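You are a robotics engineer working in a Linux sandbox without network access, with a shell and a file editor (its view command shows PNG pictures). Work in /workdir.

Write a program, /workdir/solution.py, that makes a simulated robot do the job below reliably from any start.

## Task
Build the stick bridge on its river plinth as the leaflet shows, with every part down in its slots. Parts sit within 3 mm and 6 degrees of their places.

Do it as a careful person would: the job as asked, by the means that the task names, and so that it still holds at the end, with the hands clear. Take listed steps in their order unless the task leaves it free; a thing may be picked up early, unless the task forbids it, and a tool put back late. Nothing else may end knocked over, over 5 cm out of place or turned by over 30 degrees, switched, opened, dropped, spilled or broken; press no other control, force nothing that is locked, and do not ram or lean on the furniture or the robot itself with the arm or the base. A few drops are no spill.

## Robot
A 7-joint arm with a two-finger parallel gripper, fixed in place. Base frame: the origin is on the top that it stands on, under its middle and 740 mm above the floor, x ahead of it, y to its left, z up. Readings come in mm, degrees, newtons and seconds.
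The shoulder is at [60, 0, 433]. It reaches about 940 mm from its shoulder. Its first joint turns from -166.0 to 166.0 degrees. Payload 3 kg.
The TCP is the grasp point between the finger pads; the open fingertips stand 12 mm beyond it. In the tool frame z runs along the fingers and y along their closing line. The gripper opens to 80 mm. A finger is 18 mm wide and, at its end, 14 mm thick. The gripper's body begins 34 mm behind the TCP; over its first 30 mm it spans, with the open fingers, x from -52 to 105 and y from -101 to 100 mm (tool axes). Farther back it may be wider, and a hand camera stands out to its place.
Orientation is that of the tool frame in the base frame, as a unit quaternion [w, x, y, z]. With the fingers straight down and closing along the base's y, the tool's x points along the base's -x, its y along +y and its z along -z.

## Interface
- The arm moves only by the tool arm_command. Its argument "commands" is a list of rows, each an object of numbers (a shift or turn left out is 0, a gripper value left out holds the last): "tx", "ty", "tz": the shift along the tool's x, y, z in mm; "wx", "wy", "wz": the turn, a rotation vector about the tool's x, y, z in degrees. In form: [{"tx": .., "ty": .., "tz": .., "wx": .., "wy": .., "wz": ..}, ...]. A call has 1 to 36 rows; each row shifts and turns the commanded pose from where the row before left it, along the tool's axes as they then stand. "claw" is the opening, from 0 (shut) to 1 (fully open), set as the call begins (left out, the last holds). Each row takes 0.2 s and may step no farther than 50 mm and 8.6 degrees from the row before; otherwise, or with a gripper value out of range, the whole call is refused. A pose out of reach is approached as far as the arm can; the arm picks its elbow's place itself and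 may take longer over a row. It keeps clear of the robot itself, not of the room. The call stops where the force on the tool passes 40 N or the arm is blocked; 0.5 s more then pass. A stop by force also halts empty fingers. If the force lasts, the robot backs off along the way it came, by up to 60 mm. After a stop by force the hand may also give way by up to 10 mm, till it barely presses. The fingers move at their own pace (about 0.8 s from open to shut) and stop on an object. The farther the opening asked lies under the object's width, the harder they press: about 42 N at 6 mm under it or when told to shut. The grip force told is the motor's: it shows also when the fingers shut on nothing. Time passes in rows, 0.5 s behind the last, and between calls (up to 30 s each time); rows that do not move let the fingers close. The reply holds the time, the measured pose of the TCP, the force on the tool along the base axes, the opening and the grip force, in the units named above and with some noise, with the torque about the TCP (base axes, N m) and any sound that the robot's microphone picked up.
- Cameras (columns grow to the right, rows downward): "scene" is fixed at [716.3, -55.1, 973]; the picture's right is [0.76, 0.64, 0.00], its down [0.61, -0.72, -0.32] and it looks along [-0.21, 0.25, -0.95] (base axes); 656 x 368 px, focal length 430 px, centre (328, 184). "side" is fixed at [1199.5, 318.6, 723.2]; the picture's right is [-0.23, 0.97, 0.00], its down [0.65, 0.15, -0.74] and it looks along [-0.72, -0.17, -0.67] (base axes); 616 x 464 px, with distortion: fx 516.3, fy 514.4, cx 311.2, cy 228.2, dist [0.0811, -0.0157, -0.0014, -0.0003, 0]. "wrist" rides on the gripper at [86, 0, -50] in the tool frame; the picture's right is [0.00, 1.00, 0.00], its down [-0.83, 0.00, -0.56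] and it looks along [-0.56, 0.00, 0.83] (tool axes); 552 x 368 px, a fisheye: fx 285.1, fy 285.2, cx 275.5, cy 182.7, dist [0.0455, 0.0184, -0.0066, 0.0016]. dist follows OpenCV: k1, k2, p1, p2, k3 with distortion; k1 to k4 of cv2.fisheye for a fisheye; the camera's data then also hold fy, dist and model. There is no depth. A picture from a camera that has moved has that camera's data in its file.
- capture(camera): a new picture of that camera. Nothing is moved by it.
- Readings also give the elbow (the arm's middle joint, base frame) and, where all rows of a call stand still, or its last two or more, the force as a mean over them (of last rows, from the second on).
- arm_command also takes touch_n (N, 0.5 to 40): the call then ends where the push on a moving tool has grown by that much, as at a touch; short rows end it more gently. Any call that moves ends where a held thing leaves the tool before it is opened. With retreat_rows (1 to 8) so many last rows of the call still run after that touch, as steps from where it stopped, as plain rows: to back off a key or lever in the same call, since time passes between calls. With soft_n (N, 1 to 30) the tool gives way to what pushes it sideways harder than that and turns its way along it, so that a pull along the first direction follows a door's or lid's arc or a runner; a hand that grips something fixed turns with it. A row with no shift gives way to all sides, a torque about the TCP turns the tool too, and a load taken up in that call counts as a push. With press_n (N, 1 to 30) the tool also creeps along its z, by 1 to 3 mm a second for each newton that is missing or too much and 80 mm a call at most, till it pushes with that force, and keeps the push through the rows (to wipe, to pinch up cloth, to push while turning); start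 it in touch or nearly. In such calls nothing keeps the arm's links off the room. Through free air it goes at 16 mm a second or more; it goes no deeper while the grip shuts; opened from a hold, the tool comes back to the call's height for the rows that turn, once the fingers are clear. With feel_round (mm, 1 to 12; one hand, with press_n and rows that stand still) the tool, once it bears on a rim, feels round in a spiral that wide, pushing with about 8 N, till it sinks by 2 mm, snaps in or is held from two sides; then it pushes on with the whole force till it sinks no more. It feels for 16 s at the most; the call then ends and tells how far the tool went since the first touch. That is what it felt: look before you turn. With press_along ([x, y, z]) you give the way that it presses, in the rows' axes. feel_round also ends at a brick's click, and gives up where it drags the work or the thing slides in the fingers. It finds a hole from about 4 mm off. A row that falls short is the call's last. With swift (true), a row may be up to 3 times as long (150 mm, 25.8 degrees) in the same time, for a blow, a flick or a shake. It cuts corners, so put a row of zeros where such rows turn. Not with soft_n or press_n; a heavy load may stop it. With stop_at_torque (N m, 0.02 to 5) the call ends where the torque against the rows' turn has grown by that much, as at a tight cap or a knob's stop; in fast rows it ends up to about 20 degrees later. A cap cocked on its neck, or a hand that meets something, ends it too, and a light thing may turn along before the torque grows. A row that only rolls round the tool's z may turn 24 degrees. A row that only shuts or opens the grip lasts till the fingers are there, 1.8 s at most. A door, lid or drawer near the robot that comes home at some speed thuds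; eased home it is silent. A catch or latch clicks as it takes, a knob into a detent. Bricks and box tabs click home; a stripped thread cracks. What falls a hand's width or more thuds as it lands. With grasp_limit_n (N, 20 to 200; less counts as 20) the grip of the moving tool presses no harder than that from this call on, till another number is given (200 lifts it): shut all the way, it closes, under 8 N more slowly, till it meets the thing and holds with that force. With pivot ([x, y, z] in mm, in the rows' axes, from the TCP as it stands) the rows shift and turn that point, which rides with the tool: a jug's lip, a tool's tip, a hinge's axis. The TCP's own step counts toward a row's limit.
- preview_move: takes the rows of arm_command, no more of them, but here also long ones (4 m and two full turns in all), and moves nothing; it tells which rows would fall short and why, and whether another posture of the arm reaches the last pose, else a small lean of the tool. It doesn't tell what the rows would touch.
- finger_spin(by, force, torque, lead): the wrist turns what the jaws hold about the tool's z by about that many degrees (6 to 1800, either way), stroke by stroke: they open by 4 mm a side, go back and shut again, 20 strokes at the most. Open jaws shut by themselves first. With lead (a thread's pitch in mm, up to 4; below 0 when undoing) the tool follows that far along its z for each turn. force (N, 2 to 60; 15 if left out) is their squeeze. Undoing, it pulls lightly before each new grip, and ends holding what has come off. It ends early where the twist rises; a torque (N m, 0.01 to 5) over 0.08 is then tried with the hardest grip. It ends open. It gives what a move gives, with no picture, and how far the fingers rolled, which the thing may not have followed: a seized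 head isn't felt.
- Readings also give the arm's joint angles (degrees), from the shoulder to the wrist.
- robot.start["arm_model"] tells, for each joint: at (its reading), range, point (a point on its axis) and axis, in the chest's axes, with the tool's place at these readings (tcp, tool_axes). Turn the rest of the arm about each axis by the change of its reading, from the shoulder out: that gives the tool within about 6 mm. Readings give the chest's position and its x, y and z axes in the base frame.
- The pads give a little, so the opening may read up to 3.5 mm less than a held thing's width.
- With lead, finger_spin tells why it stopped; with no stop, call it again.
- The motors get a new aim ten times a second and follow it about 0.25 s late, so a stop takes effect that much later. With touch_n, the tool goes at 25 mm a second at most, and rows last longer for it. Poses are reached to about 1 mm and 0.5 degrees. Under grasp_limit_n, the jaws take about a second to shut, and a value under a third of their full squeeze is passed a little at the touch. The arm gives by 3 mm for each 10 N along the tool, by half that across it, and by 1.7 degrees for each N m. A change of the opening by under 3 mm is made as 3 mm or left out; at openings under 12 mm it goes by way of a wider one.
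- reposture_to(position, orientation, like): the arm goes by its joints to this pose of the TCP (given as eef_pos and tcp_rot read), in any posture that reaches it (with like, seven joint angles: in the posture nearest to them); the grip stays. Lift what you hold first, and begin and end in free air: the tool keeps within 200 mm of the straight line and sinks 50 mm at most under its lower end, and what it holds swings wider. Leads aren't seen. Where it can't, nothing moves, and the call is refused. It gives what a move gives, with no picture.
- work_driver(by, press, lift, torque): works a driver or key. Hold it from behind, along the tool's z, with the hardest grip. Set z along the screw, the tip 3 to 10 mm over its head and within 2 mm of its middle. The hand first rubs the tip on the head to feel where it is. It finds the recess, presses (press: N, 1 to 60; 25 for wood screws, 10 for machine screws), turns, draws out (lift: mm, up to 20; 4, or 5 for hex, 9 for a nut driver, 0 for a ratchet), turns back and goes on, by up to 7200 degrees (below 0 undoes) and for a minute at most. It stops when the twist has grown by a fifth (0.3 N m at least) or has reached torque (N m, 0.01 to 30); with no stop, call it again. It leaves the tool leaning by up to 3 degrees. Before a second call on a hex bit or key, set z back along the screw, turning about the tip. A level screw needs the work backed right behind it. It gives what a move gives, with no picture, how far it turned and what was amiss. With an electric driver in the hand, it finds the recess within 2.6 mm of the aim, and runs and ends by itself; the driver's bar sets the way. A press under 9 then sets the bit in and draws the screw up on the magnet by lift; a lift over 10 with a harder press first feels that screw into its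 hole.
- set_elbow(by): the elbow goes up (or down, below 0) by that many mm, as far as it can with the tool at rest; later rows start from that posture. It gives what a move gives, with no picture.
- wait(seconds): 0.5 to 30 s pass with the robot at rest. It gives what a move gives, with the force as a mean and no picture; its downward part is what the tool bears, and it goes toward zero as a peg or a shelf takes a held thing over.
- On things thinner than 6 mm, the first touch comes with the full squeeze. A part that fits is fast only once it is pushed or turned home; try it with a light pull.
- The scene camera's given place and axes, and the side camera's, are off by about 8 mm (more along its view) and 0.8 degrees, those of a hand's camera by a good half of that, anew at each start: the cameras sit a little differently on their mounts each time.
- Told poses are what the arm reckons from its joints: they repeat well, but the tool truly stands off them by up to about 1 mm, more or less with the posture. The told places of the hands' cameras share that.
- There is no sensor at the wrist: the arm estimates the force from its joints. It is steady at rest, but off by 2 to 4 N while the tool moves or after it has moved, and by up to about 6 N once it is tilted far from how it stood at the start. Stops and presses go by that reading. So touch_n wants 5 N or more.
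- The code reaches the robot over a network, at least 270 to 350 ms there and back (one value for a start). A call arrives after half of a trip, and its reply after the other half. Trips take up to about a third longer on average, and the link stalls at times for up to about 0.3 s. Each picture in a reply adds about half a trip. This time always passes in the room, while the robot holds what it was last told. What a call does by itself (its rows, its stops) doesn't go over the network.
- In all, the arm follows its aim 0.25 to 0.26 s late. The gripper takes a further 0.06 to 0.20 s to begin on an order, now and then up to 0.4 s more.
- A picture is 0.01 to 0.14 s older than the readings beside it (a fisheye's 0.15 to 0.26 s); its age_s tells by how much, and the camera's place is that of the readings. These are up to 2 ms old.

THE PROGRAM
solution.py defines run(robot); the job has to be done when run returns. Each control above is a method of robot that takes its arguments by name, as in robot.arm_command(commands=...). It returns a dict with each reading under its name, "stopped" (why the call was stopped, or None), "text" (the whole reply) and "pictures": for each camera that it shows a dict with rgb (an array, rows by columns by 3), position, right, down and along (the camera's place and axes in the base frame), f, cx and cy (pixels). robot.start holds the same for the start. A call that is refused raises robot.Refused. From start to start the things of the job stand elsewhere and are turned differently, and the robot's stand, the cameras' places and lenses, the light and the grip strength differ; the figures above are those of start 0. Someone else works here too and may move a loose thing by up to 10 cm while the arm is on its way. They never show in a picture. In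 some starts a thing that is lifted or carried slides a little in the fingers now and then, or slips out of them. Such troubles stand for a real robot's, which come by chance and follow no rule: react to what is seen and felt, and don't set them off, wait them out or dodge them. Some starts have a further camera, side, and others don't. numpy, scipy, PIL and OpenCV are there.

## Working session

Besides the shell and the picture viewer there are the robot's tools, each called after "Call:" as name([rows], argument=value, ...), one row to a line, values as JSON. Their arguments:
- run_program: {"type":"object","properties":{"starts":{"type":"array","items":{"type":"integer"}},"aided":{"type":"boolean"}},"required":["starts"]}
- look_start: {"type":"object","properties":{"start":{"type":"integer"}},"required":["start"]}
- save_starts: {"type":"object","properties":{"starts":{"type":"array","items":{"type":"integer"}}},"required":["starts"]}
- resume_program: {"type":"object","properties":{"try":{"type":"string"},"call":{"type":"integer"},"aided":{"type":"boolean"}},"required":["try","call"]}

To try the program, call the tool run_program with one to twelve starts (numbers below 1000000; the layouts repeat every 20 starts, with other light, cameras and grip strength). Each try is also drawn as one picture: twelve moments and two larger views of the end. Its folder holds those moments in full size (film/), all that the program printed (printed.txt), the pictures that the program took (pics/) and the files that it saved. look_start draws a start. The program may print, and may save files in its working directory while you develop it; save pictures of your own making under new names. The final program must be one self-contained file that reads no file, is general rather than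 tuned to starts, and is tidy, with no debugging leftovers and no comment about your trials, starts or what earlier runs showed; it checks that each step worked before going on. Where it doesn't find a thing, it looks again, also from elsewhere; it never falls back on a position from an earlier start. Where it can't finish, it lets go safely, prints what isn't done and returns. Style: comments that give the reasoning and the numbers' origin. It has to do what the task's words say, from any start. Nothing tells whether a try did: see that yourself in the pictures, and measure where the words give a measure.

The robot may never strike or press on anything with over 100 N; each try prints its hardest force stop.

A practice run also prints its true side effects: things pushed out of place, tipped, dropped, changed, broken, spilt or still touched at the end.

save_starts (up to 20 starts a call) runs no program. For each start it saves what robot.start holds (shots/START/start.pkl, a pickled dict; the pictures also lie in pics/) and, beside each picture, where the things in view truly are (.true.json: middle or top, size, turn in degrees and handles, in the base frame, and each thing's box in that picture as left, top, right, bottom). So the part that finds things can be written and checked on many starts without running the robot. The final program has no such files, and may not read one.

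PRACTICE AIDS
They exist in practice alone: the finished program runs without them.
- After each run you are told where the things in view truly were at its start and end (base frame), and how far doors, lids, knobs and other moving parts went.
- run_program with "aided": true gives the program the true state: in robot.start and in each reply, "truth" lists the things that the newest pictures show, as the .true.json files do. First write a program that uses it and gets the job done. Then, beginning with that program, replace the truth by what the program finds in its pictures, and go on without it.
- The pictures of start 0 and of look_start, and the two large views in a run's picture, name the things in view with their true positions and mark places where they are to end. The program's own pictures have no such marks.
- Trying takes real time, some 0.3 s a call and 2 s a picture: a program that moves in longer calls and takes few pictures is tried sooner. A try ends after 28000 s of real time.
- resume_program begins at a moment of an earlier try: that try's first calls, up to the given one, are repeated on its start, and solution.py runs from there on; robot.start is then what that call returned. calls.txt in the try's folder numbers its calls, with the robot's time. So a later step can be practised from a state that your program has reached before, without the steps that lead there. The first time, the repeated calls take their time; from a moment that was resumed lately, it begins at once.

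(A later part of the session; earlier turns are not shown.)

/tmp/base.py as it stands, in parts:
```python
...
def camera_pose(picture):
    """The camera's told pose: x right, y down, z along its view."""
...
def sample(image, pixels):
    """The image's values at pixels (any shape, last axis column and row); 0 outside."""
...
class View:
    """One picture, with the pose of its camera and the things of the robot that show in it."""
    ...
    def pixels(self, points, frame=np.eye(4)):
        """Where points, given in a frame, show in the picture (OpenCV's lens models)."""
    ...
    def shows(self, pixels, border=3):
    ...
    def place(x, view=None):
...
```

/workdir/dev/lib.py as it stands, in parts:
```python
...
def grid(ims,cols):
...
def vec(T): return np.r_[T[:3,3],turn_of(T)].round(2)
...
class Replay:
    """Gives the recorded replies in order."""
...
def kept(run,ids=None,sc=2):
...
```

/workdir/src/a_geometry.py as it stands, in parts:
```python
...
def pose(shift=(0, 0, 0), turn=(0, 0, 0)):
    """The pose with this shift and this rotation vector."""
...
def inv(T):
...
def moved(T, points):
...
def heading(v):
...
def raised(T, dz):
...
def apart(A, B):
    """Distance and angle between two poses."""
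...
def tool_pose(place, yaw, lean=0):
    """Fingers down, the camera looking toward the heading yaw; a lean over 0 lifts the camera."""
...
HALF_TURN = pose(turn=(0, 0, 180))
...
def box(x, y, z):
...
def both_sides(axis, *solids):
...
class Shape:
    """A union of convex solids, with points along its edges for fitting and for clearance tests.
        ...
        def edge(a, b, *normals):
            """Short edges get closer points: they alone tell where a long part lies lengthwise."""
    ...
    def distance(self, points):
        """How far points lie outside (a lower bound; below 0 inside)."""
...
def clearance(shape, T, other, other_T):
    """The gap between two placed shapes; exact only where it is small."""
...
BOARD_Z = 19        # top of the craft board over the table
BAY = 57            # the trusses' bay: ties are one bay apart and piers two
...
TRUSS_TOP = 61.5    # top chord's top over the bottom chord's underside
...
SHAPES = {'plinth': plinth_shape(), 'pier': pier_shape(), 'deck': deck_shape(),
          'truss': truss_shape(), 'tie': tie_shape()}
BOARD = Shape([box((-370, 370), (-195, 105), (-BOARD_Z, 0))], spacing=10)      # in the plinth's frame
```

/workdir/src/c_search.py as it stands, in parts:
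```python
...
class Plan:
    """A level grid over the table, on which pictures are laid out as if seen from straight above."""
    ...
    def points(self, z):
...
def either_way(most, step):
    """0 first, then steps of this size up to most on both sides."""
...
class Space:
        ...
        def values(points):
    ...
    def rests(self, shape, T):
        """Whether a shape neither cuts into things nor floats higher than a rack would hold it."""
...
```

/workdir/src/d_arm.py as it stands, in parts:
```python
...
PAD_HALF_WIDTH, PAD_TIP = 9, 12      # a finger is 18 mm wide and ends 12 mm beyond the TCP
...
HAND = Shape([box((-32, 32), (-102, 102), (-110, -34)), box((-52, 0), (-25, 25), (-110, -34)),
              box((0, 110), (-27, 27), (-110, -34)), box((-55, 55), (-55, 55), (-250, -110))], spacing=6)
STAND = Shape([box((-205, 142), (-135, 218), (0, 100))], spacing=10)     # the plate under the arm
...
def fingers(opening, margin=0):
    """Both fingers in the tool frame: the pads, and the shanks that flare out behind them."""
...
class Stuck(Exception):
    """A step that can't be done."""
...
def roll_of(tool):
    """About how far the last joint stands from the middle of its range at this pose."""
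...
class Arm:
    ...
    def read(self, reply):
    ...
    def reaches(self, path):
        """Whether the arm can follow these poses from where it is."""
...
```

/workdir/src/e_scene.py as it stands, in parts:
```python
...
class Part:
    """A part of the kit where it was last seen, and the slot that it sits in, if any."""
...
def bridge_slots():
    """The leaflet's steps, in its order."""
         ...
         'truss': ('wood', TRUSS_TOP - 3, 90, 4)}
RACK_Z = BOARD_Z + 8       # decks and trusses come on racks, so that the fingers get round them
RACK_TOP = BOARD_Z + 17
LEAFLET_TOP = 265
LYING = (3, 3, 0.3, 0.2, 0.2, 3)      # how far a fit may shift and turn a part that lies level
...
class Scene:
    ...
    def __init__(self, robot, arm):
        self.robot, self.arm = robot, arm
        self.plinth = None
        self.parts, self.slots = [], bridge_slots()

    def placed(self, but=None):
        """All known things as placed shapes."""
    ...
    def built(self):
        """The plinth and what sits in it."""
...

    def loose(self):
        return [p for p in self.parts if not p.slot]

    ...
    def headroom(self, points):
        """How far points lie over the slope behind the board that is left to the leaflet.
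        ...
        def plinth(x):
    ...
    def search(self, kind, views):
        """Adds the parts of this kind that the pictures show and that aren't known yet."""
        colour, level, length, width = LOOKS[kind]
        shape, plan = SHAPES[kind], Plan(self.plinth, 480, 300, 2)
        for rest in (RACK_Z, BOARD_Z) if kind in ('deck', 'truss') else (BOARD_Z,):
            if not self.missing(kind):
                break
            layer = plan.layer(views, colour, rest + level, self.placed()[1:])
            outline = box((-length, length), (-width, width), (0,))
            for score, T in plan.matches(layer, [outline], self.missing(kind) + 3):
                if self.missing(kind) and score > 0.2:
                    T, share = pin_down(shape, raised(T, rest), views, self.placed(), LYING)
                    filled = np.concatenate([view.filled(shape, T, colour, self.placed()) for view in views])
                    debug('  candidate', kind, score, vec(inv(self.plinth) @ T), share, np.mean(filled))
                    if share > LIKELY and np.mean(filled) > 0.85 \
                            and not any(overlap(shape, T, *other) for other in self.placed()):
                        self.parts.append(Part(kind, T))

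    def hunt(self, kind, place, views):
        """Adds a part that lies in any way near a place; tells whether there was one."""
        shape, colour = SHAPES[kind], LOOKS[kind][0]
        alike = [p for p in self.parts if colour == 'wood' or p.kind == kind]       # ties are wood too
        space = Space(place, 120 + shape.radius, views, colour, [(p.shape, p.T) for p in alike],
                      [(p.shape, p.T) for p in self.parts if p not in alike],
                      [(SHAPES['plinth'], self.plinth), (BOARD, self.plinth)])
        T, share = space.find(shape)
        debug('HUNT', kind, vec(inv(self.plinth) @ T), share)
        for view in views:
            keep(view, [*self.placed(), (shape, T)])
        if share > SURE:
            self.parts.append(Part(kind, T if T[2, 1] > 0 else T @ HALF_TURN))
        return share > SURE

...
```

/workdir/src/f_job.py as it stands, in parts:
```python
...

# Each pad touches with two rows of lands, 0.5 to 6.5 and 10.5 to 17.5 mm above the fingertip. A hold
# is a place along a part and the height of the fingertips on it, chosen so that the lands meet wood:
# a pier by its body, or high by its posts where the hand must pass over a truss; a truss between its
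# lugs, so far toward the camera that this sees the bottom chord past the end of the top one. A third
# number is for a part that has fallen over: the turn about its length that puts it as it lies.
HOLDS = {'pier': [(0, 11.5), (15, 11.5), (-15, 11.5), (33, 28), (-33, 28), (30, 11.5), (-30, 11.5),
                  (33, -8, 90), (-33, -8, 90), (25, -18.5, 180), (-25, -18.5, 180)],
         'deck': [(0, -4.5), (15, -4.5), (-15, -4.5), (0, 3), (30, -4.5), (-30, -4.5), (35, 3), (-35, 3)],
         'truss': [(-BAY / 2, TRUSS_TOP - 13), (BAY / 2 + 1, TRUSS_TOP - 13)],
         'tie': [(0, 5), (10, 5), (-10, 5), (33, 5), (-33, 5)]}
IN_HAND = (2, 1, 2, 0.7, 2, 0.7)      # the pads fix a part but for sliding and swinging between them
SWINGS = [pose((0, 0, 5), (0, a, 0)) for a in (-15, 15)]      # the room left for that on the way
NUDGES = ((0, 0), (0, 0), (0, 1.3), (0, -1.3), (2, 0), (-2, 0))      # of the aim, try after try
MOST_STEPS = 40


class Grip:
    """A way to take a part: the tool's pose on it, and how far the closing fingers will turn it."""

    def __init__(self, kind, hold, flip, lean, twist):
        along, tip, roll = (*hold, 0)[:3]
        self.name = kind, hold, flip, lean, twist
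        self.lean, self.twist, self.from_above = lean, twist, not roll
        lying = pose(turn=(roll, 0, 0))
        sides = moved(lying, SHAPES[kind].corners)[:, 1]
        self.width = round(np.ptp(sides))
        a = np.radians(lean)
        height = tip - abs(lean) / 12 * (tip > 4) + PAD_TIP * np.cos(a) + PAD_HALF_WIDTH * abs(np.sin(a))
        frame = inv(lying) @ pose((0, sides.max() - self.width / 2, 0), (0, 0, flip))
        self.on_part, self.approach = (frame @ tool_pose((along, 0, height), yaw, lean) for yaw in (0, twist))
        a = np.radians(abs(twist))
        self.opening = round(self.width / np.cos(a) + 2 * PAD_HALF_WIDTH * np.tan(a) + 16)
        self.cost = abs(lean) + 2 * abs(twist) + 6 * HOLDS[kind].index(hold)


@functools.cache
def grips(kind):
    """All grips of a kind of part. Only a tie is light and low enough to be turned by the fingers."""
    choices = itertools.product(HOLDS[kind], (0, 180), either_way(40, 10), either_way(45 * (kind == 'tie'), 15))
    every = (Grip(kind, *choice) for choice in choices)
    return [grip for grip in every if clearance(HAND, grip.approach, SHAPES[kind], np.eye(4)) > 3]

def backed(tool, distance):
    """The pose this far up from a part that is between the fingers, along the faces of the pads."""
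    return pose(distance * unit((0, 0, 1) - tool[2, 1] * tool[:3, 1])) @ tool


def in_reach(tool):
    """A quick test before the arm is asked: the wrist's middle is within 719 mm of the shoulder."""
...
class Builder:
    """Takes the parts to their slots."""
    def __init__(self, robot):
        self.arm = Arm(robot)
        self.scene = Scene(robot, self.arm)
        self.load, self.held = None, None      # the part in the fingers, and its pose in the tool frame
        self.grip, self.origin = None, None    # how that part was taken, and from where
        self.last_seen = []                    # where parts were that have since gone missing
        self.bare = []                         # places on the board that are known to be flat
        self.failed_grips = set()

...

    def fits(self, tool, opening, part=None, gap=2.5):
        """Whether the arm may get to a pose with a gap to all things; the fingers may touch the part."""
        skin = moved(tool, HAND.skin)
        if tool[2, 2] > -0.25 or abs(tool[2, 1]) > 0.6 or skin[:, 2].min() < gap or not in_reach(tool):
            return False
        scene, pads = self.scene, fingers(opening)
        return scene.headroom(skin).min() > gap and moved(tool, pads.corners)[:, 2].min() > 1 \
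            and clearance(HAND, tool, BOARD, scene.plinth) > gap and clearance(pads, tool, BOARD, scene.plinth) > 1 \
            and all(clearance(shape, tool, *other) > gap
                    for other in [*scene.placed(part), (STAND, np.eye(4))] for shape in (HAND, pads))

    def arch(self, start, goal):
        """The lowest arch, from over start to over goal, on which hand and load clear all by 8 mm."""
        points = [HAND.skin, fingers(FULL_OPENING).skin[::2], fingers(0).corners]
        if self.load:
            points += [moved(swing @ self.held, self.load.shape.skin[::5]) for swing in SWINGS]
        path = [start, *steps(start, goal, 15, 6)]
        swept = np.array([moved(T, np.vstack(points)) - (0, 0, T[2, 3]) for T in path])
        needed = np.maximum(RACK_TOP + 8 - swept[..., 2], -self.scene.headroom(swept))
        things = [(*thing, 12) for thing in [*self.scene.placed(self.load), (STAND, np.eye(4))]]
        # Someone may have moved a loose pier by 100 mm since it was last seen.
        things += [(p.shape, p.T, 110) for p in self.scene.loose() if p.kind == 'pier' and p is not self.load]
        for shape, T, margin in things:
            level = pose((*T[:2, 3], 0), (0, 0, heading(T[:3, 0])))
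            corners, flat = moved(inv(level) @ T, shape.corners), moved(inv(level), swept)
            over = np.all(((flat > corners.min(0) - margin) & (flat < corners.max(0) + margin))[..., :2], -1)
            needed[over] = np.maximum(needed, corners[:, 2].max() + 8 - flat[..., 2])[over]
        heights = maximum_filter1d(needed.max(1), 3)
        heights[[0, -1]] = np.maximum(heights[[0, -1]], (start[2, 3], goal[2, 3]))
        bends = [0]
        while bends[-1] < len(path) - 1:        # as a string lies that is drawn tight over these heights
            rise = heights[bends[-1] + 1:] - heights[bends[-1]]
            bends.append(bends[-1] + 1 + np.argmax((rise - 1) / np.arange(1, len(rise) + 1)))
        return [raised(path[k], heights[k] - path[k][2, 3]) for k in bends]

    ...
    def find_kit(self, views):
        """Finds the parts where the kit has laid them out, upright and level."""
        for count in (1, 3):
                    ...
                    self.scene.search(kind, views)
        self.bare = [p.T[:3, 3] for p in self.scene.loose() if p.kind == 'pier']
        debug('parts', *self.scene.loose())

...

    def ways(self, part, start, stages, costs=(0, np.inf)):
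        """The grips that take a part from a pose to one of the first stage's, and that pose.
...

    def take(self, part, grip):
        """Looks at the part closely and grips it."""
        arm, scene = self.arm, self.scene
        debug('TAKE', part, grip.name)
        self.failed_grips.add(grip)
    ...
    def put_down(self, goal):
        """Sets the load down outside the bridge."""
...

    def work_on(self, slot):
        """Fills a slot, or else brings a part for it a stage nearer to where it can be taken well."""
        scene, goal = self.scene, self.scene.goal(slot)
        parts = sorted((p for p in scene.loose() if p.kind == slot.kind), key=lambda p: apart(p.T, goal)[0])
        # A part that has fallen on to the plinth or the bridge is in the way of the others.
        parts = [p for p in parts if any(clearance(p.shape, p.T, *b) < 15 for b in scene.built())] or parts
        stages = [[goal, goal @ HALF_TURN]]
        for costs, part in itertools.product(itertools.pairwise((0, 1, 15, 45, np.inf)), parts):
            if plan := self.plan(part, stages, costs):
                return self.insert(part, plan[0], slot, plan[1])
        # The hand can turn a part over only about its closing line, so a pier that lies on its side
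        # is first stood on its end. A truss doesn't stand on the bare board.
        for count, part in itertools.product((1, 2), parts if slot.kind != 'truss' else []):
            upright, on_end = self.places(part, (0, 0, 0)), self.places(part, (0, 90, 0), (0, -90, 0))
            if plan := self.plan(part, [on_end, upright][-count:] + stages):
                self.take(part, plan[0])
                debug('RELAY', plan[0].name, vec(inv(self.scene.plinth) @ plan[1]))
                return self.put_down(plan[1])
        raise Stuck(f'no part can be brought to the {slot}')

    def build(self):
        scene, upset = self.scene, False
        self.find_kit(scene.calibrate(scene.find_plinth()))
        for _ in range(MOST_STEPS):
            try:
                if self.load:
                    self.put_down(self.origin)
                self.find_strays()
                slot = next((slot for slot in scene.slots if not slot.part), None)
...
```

Call:
run_program(starts=[61,62,66])

```text
start 61: the program ran to its end; ended at 429 s after 275 calls; force stops 0; side effects: none; picture: runs/022_start61/film.png
truly, at the start (base frame, mm): bridge pier middle [466.0, 453.0, 39.0], turned -45.0 degrees; bridge pier middle [381.0, 368.0, 39.0], turned -45.0 degrees; bridge pier middle [296.0, 283.0, 39.0], turned -45.0 degrees; road deck middle [236.0, 205.0, 31.0], turned -45.0 degrees; road deck middle [338.0, 103.0, 31.0], turned -45.0 degrees; side truss middle [597.0, 457.0, 57.0], turned -45.0 degrees; side truss middle [643.0, 503.0, 57.0], turned -45.0 degrees; cross tie middle [189.0, 148.0, 26.0], turned -135.0 degrees; cross tie middle [281.0, 56.0, 26.0], turned -135.0 degrees; cross tie middle [199.0, 66.0, 26.0], turned -135.0 degrees
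truly, at the end (base frame, mm): bridge pier middle [554.0, 357.0, 43.0], turned 45.0 degrees; bridge pier middle [473.0, 277.0, 43.0], turned 45.0 degrees; bridge pier middle [392.0, 196.0, 43.0], turned 45.0 degrees; road deck middle [433.0, 237.0, 57.0], turned -135.0 degrees; road deck middle [514.0, 317.0, 57.0], turned -135.0 degrees; side truss middle [497.0, 254.0, 83.0], turned -135.0 degrees; side truss middle [451.0, 301.0, 83.0], turned -135.0 degrees; cross tie middle [514.0, 318.0, 114.0], turned -135.0 degrees; cross tie middle [473.0, 277.0, 114.0], turned -135.0 degrees; cross tie middle [434.0, 237.0, 114.0], turned -135.0 degrees; river plinth middle [474.0, 276.0, 25.0], turned -135.0 degrees; red craft board middle [441.0, 308.0, 18.0], turned -135.0 degrees; stick bridge leaflet middle [761.0, 169.0, 133.0], turned -132.0 degrees
[70] RETRY moved: pier at (296, 283, 18)
[83] HUNT pier [ 85.64 -81.8   -0.03  -0.15  -0.54 178.92] 0.74
[106] SLIDE pier [ 0.28  0.2  -0.14 -0.33 -2.58  0.03] 0.94
[229] SLIDE tie [-2.85 -0.08  2.11 -0.01 -9.55  0.  ] 0.97
calls 275 pictures 73 previews 31 t [428.9] cpu 39

start 62: the program ran to its end; ended at 414 s after 244 calls; force stops 0; side effects: none; picture: runs/022_start62/film.png
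truly, at the start (base frame, mm): bridge pier middle [489.0, 77.0, 39.0], turned 135.0 degrees; bridge pier middle [573.0, 162.0, 39.0], turned 135.0 degrees; bridge pier middle [658.0, 247.0, 39.0], turned 135.0 degrees; road deck middle [718.0, 325.0, 31.0], turned 135.0 degrees; road deck middle [617.0, 427.0, 31.0], turned 135.0 degrees; side truss middle [358.0, 74.0, 57.0], turned 135.0 degrees; side truss middle [312.0, 28.0, 57.0], turned 135.0 degrees; cross tie middle [766.0, 383.0, 26.0], turned 45.0 degrees; cross tie middle [674.0, 475.0, 26.0], turned 45.0 degrees; cross tie middle [755.0, 464.0, 26.0], turned 45.0 degrees; red craft board middle [513.0, 222.0, 18.0], turned 45.0 degrees; river plinth middle [481.0, 254.0, 25.0], turned 45.0 degrees
truly, at the end (base frame, mm): bridge pier middle [402.0, 173.0, 43.0], turned -135.0 degrees; bridge pier middle [482.0, 254.0, 43.0], turned -135.0 degrees; bridge pier middle [562.0, 335.0, 43.0], turned -135.0 degrees; road deck middle [521.0, 295.0, 57.0], turned 45.0 degrees; road deck middle [441.0, 214.0, 57.0], turned 45.0 degrees; side truss middle [458.0, 277.0, 83.0], turned 45.0 degrees; side truss middle [505.0, 230.0, 83.0], turned 45.0 degrees; cross tie middle [441.0, 213.0, 114.0], turned 45.0 degrees; cross tie middle [481.0, 254.0, 114.0], turned 45.0 degrees; cross tie middle [521.0, 294.0, 114.0], turned 46.0 degrees; river plinth middle [482.0, 254.0, 25.0], turned 45.0 degrees; red craft board middle [513.0, 222.0, 18.0], turned 45.0 degrees; stick bridge leaflet middle [324.0, 446.0, 133.0], turned 46.0 degrees
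[92] SLIDE deck [ 0.1   0.42  3.99  0.17 -0.39 -0.05] 0.76
[163] SLIDE truss [ 1.65  0.25  2.05  0.02 -0.14  0.11] 0.67
[220] SLIDE tie [ 3.58  0.46  3.23 -0.07  0.52  0.12] 0.98
calls 244 pictures 62 previews 22 t [413.8] cpu 31

start 66: the program ran to its end; ended at 92 s after 47 calls; force stops 0; side effects: none; picture: runs/022_start66/film.png
truly, at the start (base frame, mm): bridge pier middle [400.0, -241.0, 39.0], turned 90.0 degrees; bridge pier middle [520.0, -241.0, 39.0], turned 90.0 degrees; bridge pier middle [640.0, -241.0, 39.0], turned 90.0 degrees; road deck middle [738.0, -228.0, 31.0], turned 90.0 degrees; road deck middle [738.0, -84.0, 31.0], turned 90.0 degrees; side truss middle [305.0, -151.0, 57.0], turned 90.0 degrees; side truss middle [240.0, -151.0, 57.0], turned 90.0 degrees; cross tie middle [812.0, -221.0, 26.0], turned 0.0 degrees; cross tie middle [812.0, -91.0, 26.0], turned 0.0 degrees; cross tie middle [862.0, -156.0, 26.0], turned 0.0 degrees; river plinth middle [520.0, -111.0, 25.0], turned 0.0 degrees; red craft board middle [520.0, -156.0, 18.0], turned 0.0 degrees
truly, at the end (base frame, mm): bridge pier middle [388.0, -106.0, 41.0], turned 178.0 degrees; bridge pier middle [520.0, -241.0, 39.0], turned 90.0 degrees; bridge pier middle [640.0, -241.0, 39.0], turned 90.0 degrees; road deck middle [738.0, -228.0, 31.0], turned 90.0 degrees; road deck middle [738.0, -84.0, 31.0], turned 90.0 degrees; side truss middle [305.0, -151.0, 57.0], turned 90.0 degrees; side truss middle [240.0, -151.0, 57.0], turned 90.0 degrees; cross tie middle [812.0, -221.0, 26.0], turned 0.0 degrees; cross tie middle [812.0, -91.0, 26.0], turned 0.0 degrees; cross tie middle [862.0, -156.0, 26.0], turned 0.0 degrees; river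 plinth middle [520.0, -111.0, 25.0], turned 0.0 degrees; red craft board middle [520.0, -156.0, 18.0], turned 0.0 degrees; stick bridge leaflet middle [562.0, 194.0, 133.0], turned 7.0 degrees
[33] RETRY the pier at (406, -111, 89) slipped out of the fingers
[46] HUNT pier [-111.36    6.41   21.74   70.47  -66.56  -67.16] 0.78
Not done: no part can be brought to the pier at (-114, 0, 4) of the plinth
calls 47 pictures 12 previews 13 t [91.7] cpu 24
```

```bash
cd /workdir/dev; cat ../runs/022_start66/debug.txt | tail -22; python3 -c "
from lib import *
ims=kept('022_start66',None,1)
print(len(ims)); cv2.imwrite('/workdir/pics/a.png',grid(ims[-4:],2))"
```

```text
[25]   candidate tie 0.88 [342.5  -45.08  -0.58  -0.    -0.12  89.9 ] 0.71 0.99
[25]   candidate tie 0.85 [292.37  19.81  -0.39  -0.17  -0.06  89.71] 0.80 0.99
[25]   candidate tie 0.62 [ 292.2  -109.91   -0.14    0.13   -0.29   90.  ] 0.77 0.96
[25]   candidate deck 1.00 [217.49  26.7    8.33  -0.02  -0.01  89.94] 0.68 1.00
[25]   candidate deck 0.99 [ 217.55 -117.07    8.12    0.01   -0.32   90.06] 0.56 1.00
[25]   candidate pier 1.00 [  -0.03 -129.79   -0.21   -0.16    0.03    0.01] 0.67 1.00
[25]   candidate pier 0.99 [-120.08 -129.62   -0.49   -0.09   -0.06   -0.12] 0.63 1.00
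[25]   candidate pier 0.99 [ 119.95 -129.73   -0.23   -0.06   -0.22    0.01] 0.63 1.00
[25]   candidate truss 0.68 [-215.29  -39.78    7.91    0.09    0.37   90.14] 0.55 1.00
[25]   candidate truss 0.68 [-280.57  -39.24    7.67    0.38    0.33   89.94] 0.56 1.00
[25] parts tie at (862, -155, 18) tie at (812, -91, 18) tie at (812, -220, 18) deck at (737, -84, 27) deck at (737, -228, 27) pier at (520, -241, 19) pier at (400, -241, 18) pier at (640, -241, 19) truss at (304, -151, 27) truss at (239, -151, 27)
[26] TAKE pier at (400, -241, 18) ('pier', (33, 28), 0, np.int64(0), np.int64(0))
[28]   close look [ 0.39  0.14  0.21 -0.03 -0.03 -0.05] 0.87
[31]   gripped 21.80 [0.09 0.2  0.02 0.01 0.15 0.28]
[33]      ! arm_command stopped in row 11: the held thing left the tool; the command  [-1.0, -1.4, 0.3]
[33] RETRY the pier at (406, -111, 89) slipped out of the fingers
[46]    hunt (0, 0, 0) [ 404.87 -104.39   31.65  -29.68  -35.96   85.37] 0.27
[46]    hunt (90, 0, 0) [ 408.11 -104.84   40.77   70.5   -66.44  -67.12] 0.78
[46]    hunt (-90, 0, 0) [ 400.01 -105.57   58.96  -99.83 -105.98   41.14] 0.38
[46]    hunt (180, 0, 0) [ 408.12 -104.83   40.77  -67.26  -71.39   71.91] 0.78
[46]    hunt (0, 90, 0) [ 391.37 -140.81   54.13 -100.47   73.66   21.66] 0.00
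[46] HUNT pier [-111.36    6.41   21.74   70.47  -66.56  -67.16] 0.78
4
```

View /workdir/pics/a.png

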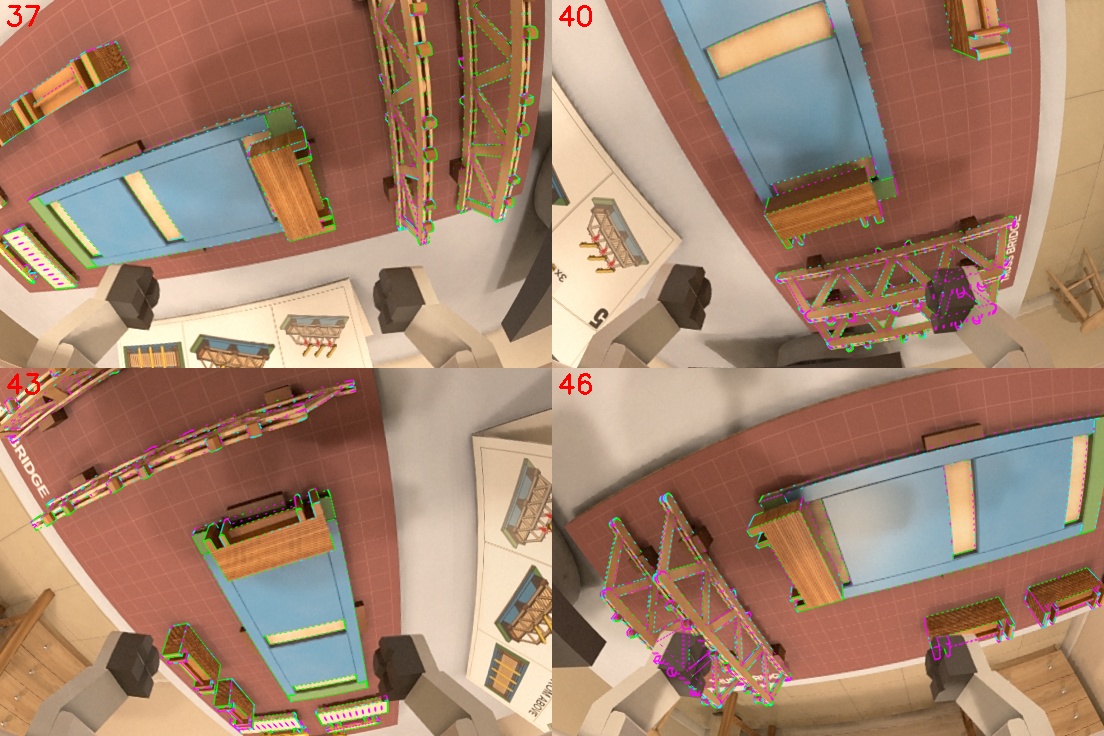

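```bash
cd /workdir/dev; cat > t10.py <<'E'
from lib import *
def debug(*a): pass
R=Replay('022_start66',46)
B=Builder(R)
class Halt(Exception): pass
old=Builder.work_on
def w(self,slot):
    if R.i>=46: raise Halt()
    return old(self,slot)
Builder.work_on=w
try: B.build()
except Halt: pass
sc=B.scene
pickle.dump((sc.plinth,[(p.kind,p.T,None) for p in sc.parts],B.bare,B.arm.tool),open('/workdir/cases/side66.pkl','wb'))
part=sc.parts[-1]; print(part,part.T.round(2))
for g in grips('pier'):
    if not g.from_above:
        take=part.T@g.approach
        if take[2,2]<-0.25 and abs(take[2,1])<0.6: print(g.name,g.opening,B.fits(take,g.opening,part),in_reach(take),round(roll_of(take)),moved(take,HAND.skin)[:,2].min().round())
E
python3 t10.py
```

```text
calibrated [ 4.56683927  3.14191646  4.75109198 -0.08286099 -0.19195203 -0.20063731 -3.52533139  4.5896804  -0.06837583  0.02216457  0.04960656  0.23554115] 0.92 (519, -111, 19) 0.11
  candidate tie 0.88 [342.5  -45.08  -0.58  -0.    -0.12  89.9 ] 0.71 0.99
  candidate tie 0.85 [292.37  19.81  -0.39  -0.17  -0.06  89.71] 0.80 0.99
  candidate tie 0.62 [ 292.2  -109.91   -0.14    0.13   -0.29   90.  ] 0.77 0.96
  candidate deck 1.00 [217.49  26.7    8.33  -0.02  -0.01  89.94] 0.68 1.00
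  candidate deck 0.99 [ 217.55 -117.07    8.12    0.01   -0.32   90.06] 0.56 1.00
  candidate pier 1.00 [  -0.03 -129.79   -0.21   -0.16    0.03    0.01] 0.67 1.00
  candidate pier 0.99 [-120.08 -129.62   -0.49   -0.09   -0.06   -0.12] 0.63 1.00
  candidate pier 0.99 [ 119.95 -129.73   -0.23   -0.06   -0.22    0.01] 0.63 1.00
  candidate truss 0.68 [-215.29  -39.78    7.91    0.09    0.37   90.14] 0.55 1.00
  candidate truss 0.68 [-280.57  -39.24    7.67    0.38    0.33   89.94] 0.56 1.00
parts tie at (862, -155, 18) tie at (812, -91, 18) tie at (812, -220, 18) deck at (737, -84, 27) deck at (737, -228, 27) pier at (520, -241, 19) pier at (400, -241, 18) pier at (640, -241, 19) truss at (304, -151, 27) truss at (239, -151, 27)
TAKE pier at (400, -241, 18) ('pier', (33, 28), 0, np.int64(0), np.int64(0))
  close look [ 0.39  0.14  0.21 -0.03 -0.03 -0.05] 0.87
  gripped 21.80 [0.09 0.2  0.02 0.01 0.15 0.28]
RETRY the pier at (406, -111, 89) slipped out of the fingers
   hunt (0, 0, 0) [ 404.87 -104.39   31.65  -29.68  -35.96   85.37] 0.27
   hunt (90, 0, 0) [ 408.11 -104.84   40.77   70.5   -66.44  -67.12] 0.78
   hunt (-90, 0, 0) [ 400.01 -105.57   58.96  -99.83 -105.98   41.14] 0.38
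   hunt (180, 0, 0) [ 408.12 -104.83   40.77  -67.26  -71.39   71.91] 0.78
   hunt (0, 90, 0) [ 391.37 -140.81   54.13 -100.47   73.66   21.66] 0.00
HUNT pier [-111.36    6.41   21.74   70.47  -66.56  -67.16] 0.78
pier at (408, -105, 41) [[   0.06    0.01   -1.    408.11]
 [  -1.     -0.     -0.06 -104.84]
 [  -0.      1.      0.01   40.77]
 [   0.      0.      0.      1.  ]]
('pier', (33, -8, 90), 0, np.int64(0), np.int64(0)) 56 False True -109 78.0
('pier', (33, -8, 90), 0, np.int64(-10), np.int64(0)) 56 False True -109 61.0
('pier', (33, -8, 90), 0, np.int64(10), np.int64(0)) 56 False True -109 70.0
('pier', (33, -8, 90), 0, np.int64(-20), np.int64(0)) 56 False True -109 42.0
('pier', (33, -8, 90), 0, np.int64(20), np.int64(0)) 56 False True -109 61.0
('pier', (33, -8, 90), 0, np.int64(30), np.int64(0)) 56 False True -109 51.0
('pier', (33, -8, 90), 0, np.int64(40), np.int64(0)) 56 False True -109 40.0
('pier', (33, -8, 90), 180, np.int64(0), np.int64(0)) 56 False True 61 78.0
('pier', (33, -8, 90), 180, np.int64(-10), np.int64(0)) 56 False True 61 60.0
('pier', (33, -8, 90), 180, np.int64(10), np.int64(0)) 56 False True 61 71.0
('pier', (33, -8, 90), 180, np.int64(-20), np.int64(0)) 56 False True 61 41.0
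('pier', (33, -8, 90), 180, np.int64(20), np.int64(0)) 56 False True 61 61.0
('pier', (33, -8, 90), 180, np.int64(30), np.int64(0)) 56 False True 61 51.0
('pier', (33, -8, 90), 180, np.int64(40), np.int64(0)) 56 False True 61 40.0
('pier', (-33, -8, 90), 0, np.int64(0), np.int64(0)) 56 False True -119 78.0
('pier', (-33, -8, 90), 0, np.int64(-10), np.int64(0)) 56 False True -119 61.0
('pier', (-33, -8, 90), 0, np.int64(10), np.int64(0)) 56 False True -119 71.0
('pier', (-33, -8, 90), 0, np.int64(-20), np.int64(0)) 56 False True -119 42.0
('pier', (-33, -8, 90), 0, np.int64(20), np.int64(0)) 56 False True -119 61.0
('pier', (-33, -8, 90), 0, np.int64(-30), np.int64(0)) 56 False True -119 22.0
('pier', (-33, -8, 90), 0, np.int64(-40), np.int64(0)) 56 False True -119 3.0
('pier', (-33, -8, 90), 180, np.int64(0), np.int64(0)) 56 False True 71 78.0
('pier', (-33, -8, 90), 180, np.int64(-10), np.int64(0)) 56 False True 71 60.0
('pier', (-33, -8, 90), 180, np.int64(10), np.int64(0)) 56 False True 71 71.0
('pier', (-33, -8, 90), 180, np.int64(-20), np.int64(0)) 56 False True 71 41.0
('pier', (-33, -8, 90), 180, np.int64(20), np.int64(0)) 56 False True 71 61.0
('pier', (-33, -8, 90), 180, np.int64(-30), np.int64(0)) 56 False True 71 22.0
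('pier', (-33, -8, 90), 180, np.int64(-40), np.int64(0)) 56 False True 71 3.0
```

```bash
cd /workdir/dev; cat > t11.py <<'E'
from lib import *
R=Replay('022_start62')
i,C,th=R.kept[-1]; P=th[0][1]
at=max(i for i,_,_ in R.kept)
tool_cam=None
# mount from a kept picture
p=list(R.log[i-1][2]['pictures'].values())[0]; corr=inv(camera_pose(p))@C
caps=[(k+1,list(r['pictures'].values())[0]) for k,(n,kw,r) in enumerate(R.log) if n=='capture' and k>175]
ims=[]
for centre,z,half in (((215,-45),BOARD_Z+8,(70,130)),((-250,-40),BOARD_Z+17,(70,130))):
    sel=[]
    for k,p in caps:
        v=View(p,camera_pose(p)@corr); pl=Plan(P@pose((*centre,0)),*half,0.4); px=v.pixels(pl.points(z))
        s=v.shows(px).mean(); d=np.linalg.norm(v.camera[:3,3]-moved(P,np.array([*centre,0])))
        if s>0.6: sel.append((d,k,sample(v.rgb,px)))
    for d,k,im in sorted(sel,key=lambda a:a[0])[:2]:
        im=np.clip((im[::-1,:,::-1]/255)**0.7*255,0,255).astype(np.uint8).copy()
        for g in range(0,im.shape[1],25): cv2.line(im,(g,0),(g,8),(0,0,255),1)
        for g in range(0,im.shape[0],25): cv2.line(im,(0,g),(8,g),(0,0,255),1)
        cv2.putText(im,f'{k} {d:.0f}',(15,25),0,0.6,(0,0,255),2); ims.append(im)
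cv2.imwrite('/workdir/pics/a.png',grid(ims,4))
E
python3 t11.py; grep -E "candidate (deck|truss)" ../runs/022_start62/debug.txt
```

```text
[25]   candidate deck 1.00 [ 218.17 -117.01    7.67    0.12   -0.18   89.91] 0.59 1.00
[25]   candidate deck 1.00 [218.28  27.82   7.75  -0.2   -0.    90.03] 0.72 1.00
[25]   candidate truss 0.97 [-215.35  -39.72    8.05    0.28    0.25   90.25] 0.57 1.00
[25]   candidate truss 0.74 [-280.97  -39.66    7.96    0.03    0.29   90.06] 0.57 1.00
```

View /workdir/pics/a.png

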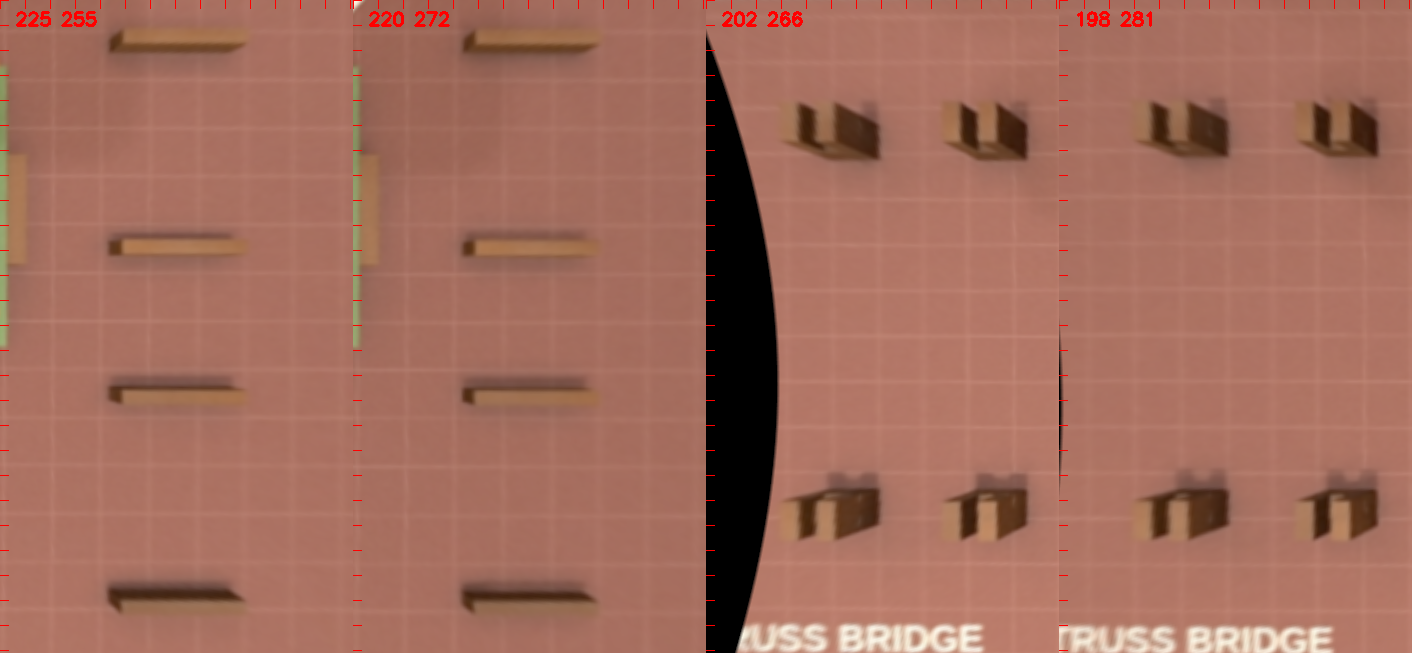

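```bash
cd /workdir; python3 - <<'E'
import re
def sub(f,a,b,n=1):
    s=open(f).read(); assert a in s,(f,a); open(f,'w').write(s.replace(a,b,n))
sub('src/a_geometry.py',"""spacing=10)      # in the plinth's frame
""","""spacing=10)      # in the plinth's frame
# Decks and trusses come on racks that are fixed to the board; each is in the frame of its part.
RACKS = {'deck': Shape(both_sides(0, box((39, 45), (-25, 25), (-8, 0)))),
         'truss': Shape(both_sides(0, box((72, 88), (-11, 11), (-8, 9))))}
""")
f='src/e_scene.py'
sub(f,"RACK_Z = BOARD_Z + 8       # decks and trusses come on racks, so that the fingers get round them\nRACK_TOP = BOARD_Z + 17\n",
 "RACK_Z, RACK_TOP = BOARD_Z + 8, BOARD_Z + 17\n")
sub(f,"self.parts, self.slots = [], bridge_slots()","self.parts, self.racks, self.slots = [], [], bridge_slots()")
sub(f,"""    def loose(self):""","""    def fixtures(self):
        return [(BOARD, self.plinth), (STAND, np.eye(4)), *self.racks]

    def loose(self):""")
sub(f,"for rest in (RACK_Z, BOARD_Z) if kind in ('deck', 'truss') else (BOARD_Z,):","for rest in (RACK_Z, BOARD_Z) if kind in RACKS else (BOARD_Z,):")
sub(f,"""                        self.parts.append(Part(kind, T))

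""","""                        self.parts.append(Part(kind, T))
                        self.racks += [(RACKS[kind], T)] if rest == RACK_Z else []

""")
sub(f,"[(SHAPES['plinth'], self.plinth), (BOARD, self.plinth)])","[(SHAPES['plinth'], self.plinth), *self.fixtures()])")
sub(f,"Part(kind, T if T[2, 1] > 0 else T @ HALF_TURN))","Part(kind, T))")
f='src/f_job.py'
s=open(f).read()
a=s.index('# Each pad touches'); b=s.index('def backed(')
s=s[:a]+'''# Each pad touches with two rows of lands, 0.5 to 6.5 and 10.5 to 17.5 mm above the fingertip. A hold
# closes across a part. It is a place along the part and the height of the fingertips on it, chosen so
# that the lands meet wood: a pier by its body, or high by its posts where the hand must pass over a
# truss; a truss between its lugs, so far toward the camera that this sees the bottom chord past the end
# of the top one. A third number is for a part that has fallen over: its turn about its length.
HOLDS = {'pier': [(0, 11.5), (15, 11.5), (-15, 11.5), (33, 28), (-33, 28), (30, 11.5), (-30, 11.5),
                  (33, -8, 90), (-33, -8, 90), (25, -18.5, 180), (-25, -18.5, 180)],
         'deck': [(0, -4.5), (15, -4.5), (-15, -4.5), (0, 3), (27, -4.5), (-27, -4.5), (35, 3), (-35, 3),
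                  (45, -6, 180), (-45, -6, 180)],
         'truss': [(-BAY / 2, TRUSS_TOP - 13), (BAY / 2 + 1, TRUSS_TOP - 13), (28, -1.5, 90)],
         'tie': [(0, 5), (10, 5), (-10, 5), (33, 5), (-33, 5), (33, -4, 90), (33, -11, 180)]}
# A pinch closes along a part, on a pair of its posts, lugs or teeth, with one land at a corner of each
# pad. The hand can turn far only about its closing line, so this is what rolls a fallen part upright.
# Given are the land's middle, the width there, and leans of the hand from the part's z, the best first.
PINCHES = {'pier': [((x, 7, 36.5), 16, (45, 55, 70, 90, 30, 15, 0)) for x in (34, -34)],
           'deck': [],
           'truss': [((x, 0.5, 67), 24, (45, 60, 30)) for x in (0, BAY, -BAY)],
           'tie': [((x, 0, 2.3), 22, (90, 180)) for x in (33, -33)]}
# How a part can be left on the board: its turn at rest, and how far it may be tipped from that and how
# high it may be when it is let go. A pier and a tie rock back on to their feet from up to 35 degrees.
RESTS = {'pier': [((0, 0, 0), 0, 0), ((0, 0, 0), 20, 0), ((0, 90, 0), 0, 0), ((90, 0, 0), 0, 0)],
         'deck': [((0, 0, 0), 0, 0), ((0, 90, 0), 0, 0)],
         'truss': [((90, 0, 0), 0, 0)],
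         'tie': [((0, 0, 0), 0, 0), ((90, 0, 0), 0, 0), ((0, 0, 0), 20, 35), ((90, 0, 0), 20, 35)]}
IN_HAND = (2, 1, 2, 0.7, 2, 0.7)      # the pads fix a part but for sliding and swinging between them
SWINGS = [pose((0, 0, 5), (0, a, 0)) for a in (-15, 15)]      # the room left for that on the way
NUDGES = ((0, 0), (0, 0), (0, 1.3), (0, -1.3), (2, 0), (-2, 0))      # of the aim, try after try
MOST_STEPS = 40


class Grip:
    """A way to take a part: the tool's pose on it, and how far the closing fingers will turn it.

    final tells whether the part can be put into its slot with this grip.
    """

    def __init__(self, on_part, width, cost, final, twist=0):
        self.on_part, self.width, self.cost, self.final, self.twist = on_part, width, cost, final, twist
        self.approach = pose(on_part[:3, 3], (0, 0, twist)) @ pose(-on_part[:3, 3]) @ on_part
        a = np.radians(abs(twist))
        self.opening = round(width / np.cos(a) + 2 * PAD_HALF_WIDTH * np.tan(a) + 16)


def holds(kind):
    for (rank, hold), flip, lean in itertools.product(enumerate(HOLDS[kind]), (0, 180), either_way(40, 10)):
        along, tip, roll = (*hold, 0)[:3]
        lying, a = pose(turn=(roll, 0, 0)), np.radians(lean)
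        skin = moved(lying, SHAPES[kind].skin)
        sides = skin[np.abs(np.abs(skin[:, 0]) - abs(along)) < PAD_HALF_WIDTH + 2, 1]
        height = tip - abs(lean) / 12 * (tip > 4) + PAD_TIP * np.cos(a) + PAD_HALF_WIDTH * abs(np.sin(a))
        on_part = inv(lying) @ pose((0, (sides.min() + sides.max()) / 2, 0), (0, 0, flip)) \\
            @ tool_pose((along, 0, height), 0, lean)
        # Only an upright tie is light and low enough to be turned by the fingers. With the camera
        # leaning far down, it would see the part end-on and measure it too badly for a slot.
        for twist in either_way(45 * (kind == 'tie' and not roll), 15):
            yield Grip(on_part, round(np.ptp(sides)), 6 * rank + abs(lean) + 2 * abs(twist),
                       not roll and lean >= -10, twist)


def pinches(kind):
    for middle, width, leans in PINCHES[kind]:
        for (rank, lean), flip, land in itertools.product(enumerate(leans), (0, 180), (5.5, -5.5)):
            on_part = tool_pose(middle, 90, lean) @ pose(turn=(0, 0, flip)) @ pose((land, 0, 3.5 - PAD_TIP))
            if clearance(fingers(width + 8), on_part, SHAPES[kind], np.eye(4)) > 0.3:
                yield Grip(on_part, width, 60 + 6 * rank, kind == 'truss')


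@functools.cache
def grips(kind):
    return [grip for grip in (*holds(kind), *pinches(kind))
            if clearance(HAND, grip.approach, SHAPES[kind], np.eye(4)) > 3]


'''+s[b:]
a=s.index('    def fits('); b=s.index('    def arch(')
s=s[:a]+'''    def fits(self, tool, opening, part=None, gap=2.5):
        """Whether the arm may get to a pose with a gap to all things; the fingers may touch the part."""
        if tool[2, 2] > -0.25 or abs(tool[2, 1]) > 0.6 or not in_reach(tool):
            return False
        scene, pads, skin = self.scene, fingers(opening), moved(tool, HAND.skin)
        return min(skin[:, 2].min(), scene.headroom(skin).min()) > gap and moved(tool, pads.corners)[:, 2].min() > 1 \\
            and all(clearance(HAND, tool, *thing) > gap and clearance(pads, tool, *thing) > finger_gap
                    for things, finger_gap in ((scene.fixtures(), 0.5), (scene.placed(part), min(gap, 2.5)))
                    for thing in things)

'''+s[b:]
a=s.index('    def ways('); b=s.index('    def take(')
s=s[:a]+'''    def ways(self, part, start, goals, choice, gap):
        """The grips of a choice that take a part from a pose to one of the goals, each with such a goal.

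        Goals are pairs of poses: where the part is let go, and where it then rests.
        """
        for grip in sorted(choice, key=lambda g: g.cost + abs(roll_of(start @ g.approach)) / 20):
            take = start @ grip.approach
            if grip not in self.failed_grips and self.fits(take, grip.opening, part):
                puts = [(goal[0] @ grip.on_part, goal) for goal in goals]
                puts.sort(key=lambda put: abs(roll_of(put[0]) - roll_of(take) / 2)
                          + np.linalg.norm(put[0][:3, 3] - take[:3, 3]) / 5 + 100 * put[0][2, 2])
                yield from ((grip, goal) for put, goal in puts if self.fits(put, grip.width + 12, part, gap))

    def plan(self, part, goals, choice, gap):
        """The first of those ways that the arm says it can go; the part is turned to suit it."""
        for start in (part.T, part.T @ HALF_TURN)[:1 + (part.T[2, 2] < 0.9)]:
            for grip, group in itertools.groupby(self.ways(part, start, goals, choice, gap), lambda way: way[0]):
                take = start @ grip.approach
                down_and_up = [backed(take, 60), take, raised(take, 60)]
                for _, goal in itertools.islice(group, 4):
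                    put = goal[0] @ grip.on_part
                    if self.arm.reaches([*down_and_up, raised(put, 60), put]):
                        part.T = start
                        return grip, goal
                    if not self.arm.reaches(down_and_up):
                        break
        return None

    def places(self, part):
        """Goals in the roomiest spots of the board. On its front row a lying truss juts over the edge."""
        scene, shape = self.scene, part.shape
        things = [*scene.placed(part), *scene.racks]
        spots = moved(scene.plinth, box(range(-300, 301, 60), np.arange(BOARD.low[1] + 25, 0, 45), (0,)))
        room = np.min([other.distance(moved(inv(T), spots)) for other, T in things], axis=0)
        spots = spots[np.argsort(np.linalg.norm(spots - scene.plinth[:3, 3], axis=1) / 5 - np.minimum(room, 70))]
        goals = []
        for spot, yaw, (turn, tip, fall) in itertools.product(spots[:6], range(0, 360, 30), RESTS[part.kind]):
            at = pose(spot, (0, 0, heading(scene.plinth[:3, 0]) + yaw))
            release, rest = (at @ pose(turn=(a, 0, 0)) @ pose(turn=turn) @ pose(-shape.middle) for a in (tip, 0))
            release, rest = (raised(T, z - moved(T, shape.corners)[:, 2].min())
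                             for T, z in ((release, BOARD_Z + fall), (rest, BOARD_Z)))
            if all(clearance(shape, rest, *other) > 10 for other in things):
                goals += [(release @ T, rest @ T) for T in (np.eye(4), HALF_TURN)[:1 + bool(tip or any(turn))]]
        return goals

'''+s[b:]
a=s.index('    def work_on('); b=s.index('    def build(')
s=s[:a]+'''    def work_on(self, slot):
        """Fills a slot, or else brings a part for it a stage nearer to where it can be taken well."""
        scene, goal = self.scene, self.scene.goal(slot)
        parts = sorted((p for p in scene.loose() if p.kind == slot.kind), key=lambda p: apart(p.T, goal)[0])
        # A part that has fallen on to the plinth or the bridge is in the way of the others.
        parts = [p for p in parts if any(clearance(p.shape, p.T, *b) < 15 for b in scene.built())] or parts
        ends, final = [(T, T) for T in (goal, goal @ HALF_TURN)], [g for g in grips(slot.kind) if g.final]
        for (low, high), part in itertools.product(itertools.pairwise((0, 1, 15, 45, np.inf)), parts):
            if plan := self.plan(part, ends, [g for g in final if low <= g.cost < high], 2.5):
                return self.insert(part, plan[0], slot, plan[1][0])
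        for part in parts:
            goals, choice, places = ends, final, self.places(part)
            for _ in range(3):       # the places that are one, two and three moves from the slot
                goals = [place for place in places if any(
                    any(self.ways(part, place[1] @ T, goals, choice, 2.5 if goals is ends else 6))
                    for T in (np.eye(4), HALF_TURN))]
                choice = grips(slot.kind)
                debug('  relay goals', len(goals), len(places))
                if plan := self.plan(part, goals, choice, 6):
                    grip, (release, rest) = plan
                    self.take(part, grip)
                    debug('RELAY', vec(grip.on_part), vec(inv(self.scene.plinth) @ release))
                    self.put_down(release)
                    part.T = rest
                    return
        raise Stuck(f'no part can be brought to the {slot}')

'''+s[b:]
s=s.replace("debug('TAKE', part, grip.name)","debug('TAKE', part, vec(grip.on_part), grip.twist)")
s=s.replace("""        self.bare = []                         # places on the board that are known to be flat
""","").replace("""        self.bare = [p.T[:3, 3] for p in self.scene.loose() if p.kind == 'pier']
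""","")
open(f,'w').write(s)
E
cat > dev/t10.py <<'E'
from lib import *
class Fake:
    def __init__(s): s.start=Replay('022_start66').start
    def preview_move(s,**k): return {'text':''}
class Halt(Exception): pass
def load(case):
    B=Builder(Fake()); sc=B.scene
    sc.plinth,parts,_,B.arm.tool=pickle.load(open(f'/workdir/cases/{case}.pkl','rb'))
    sc.parts=[Part(k,T) for k,T,_ in parts]; sc.racks=[(RACKS[p.kind],p.T) for p in sc.parts if p.kind in RACKS]
    def take(part,grip): print('take',vec(grip.on_part),grip.width,'tilt',np.degrees(np.arccos(-(part.T@grip.on_part)[2,2])).round())
    B.take=take; B.put_down=lambda T:None
    def insert(part,grip,slot,goal): take(part,grip); print('insert'); raise Halt()
    B.insert=insert
    return B
if __name__=='__main__':
    for k in HOLDS: print(k,len(grips(k)),len(list(pinches(k))),sorted({g.width for g in grips(k)}))
    B=load('side66')
    try:
        for _ in range(4):
            t=time.time(); B.work_on(B.scene.slots[0]); print(round(time.time()-t,1),'s')
    except Halt: pass
E
cd dev; python3 t10.py
```

```text
pier 168 24 [16, 22, 40]
deck 152 0 [50]
truss 52 18 [6, 24, 68]
tie 632 12 [12, 13, 22]
  relay goals 116 208
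  relay goals 206 208
take [-34.    15.5   42.    69.28  69.28 -69.28] 16 tilt 1.0
RELAY [-34.    15.5   42.    69.28  69.28 -69.28] [-120.01 -145.     11.02   -0.06  127.28  127.23]
8.2 s
take [ 33.   0.  40.   0. 180.   0.] 22 tilt 0.0
insert
```

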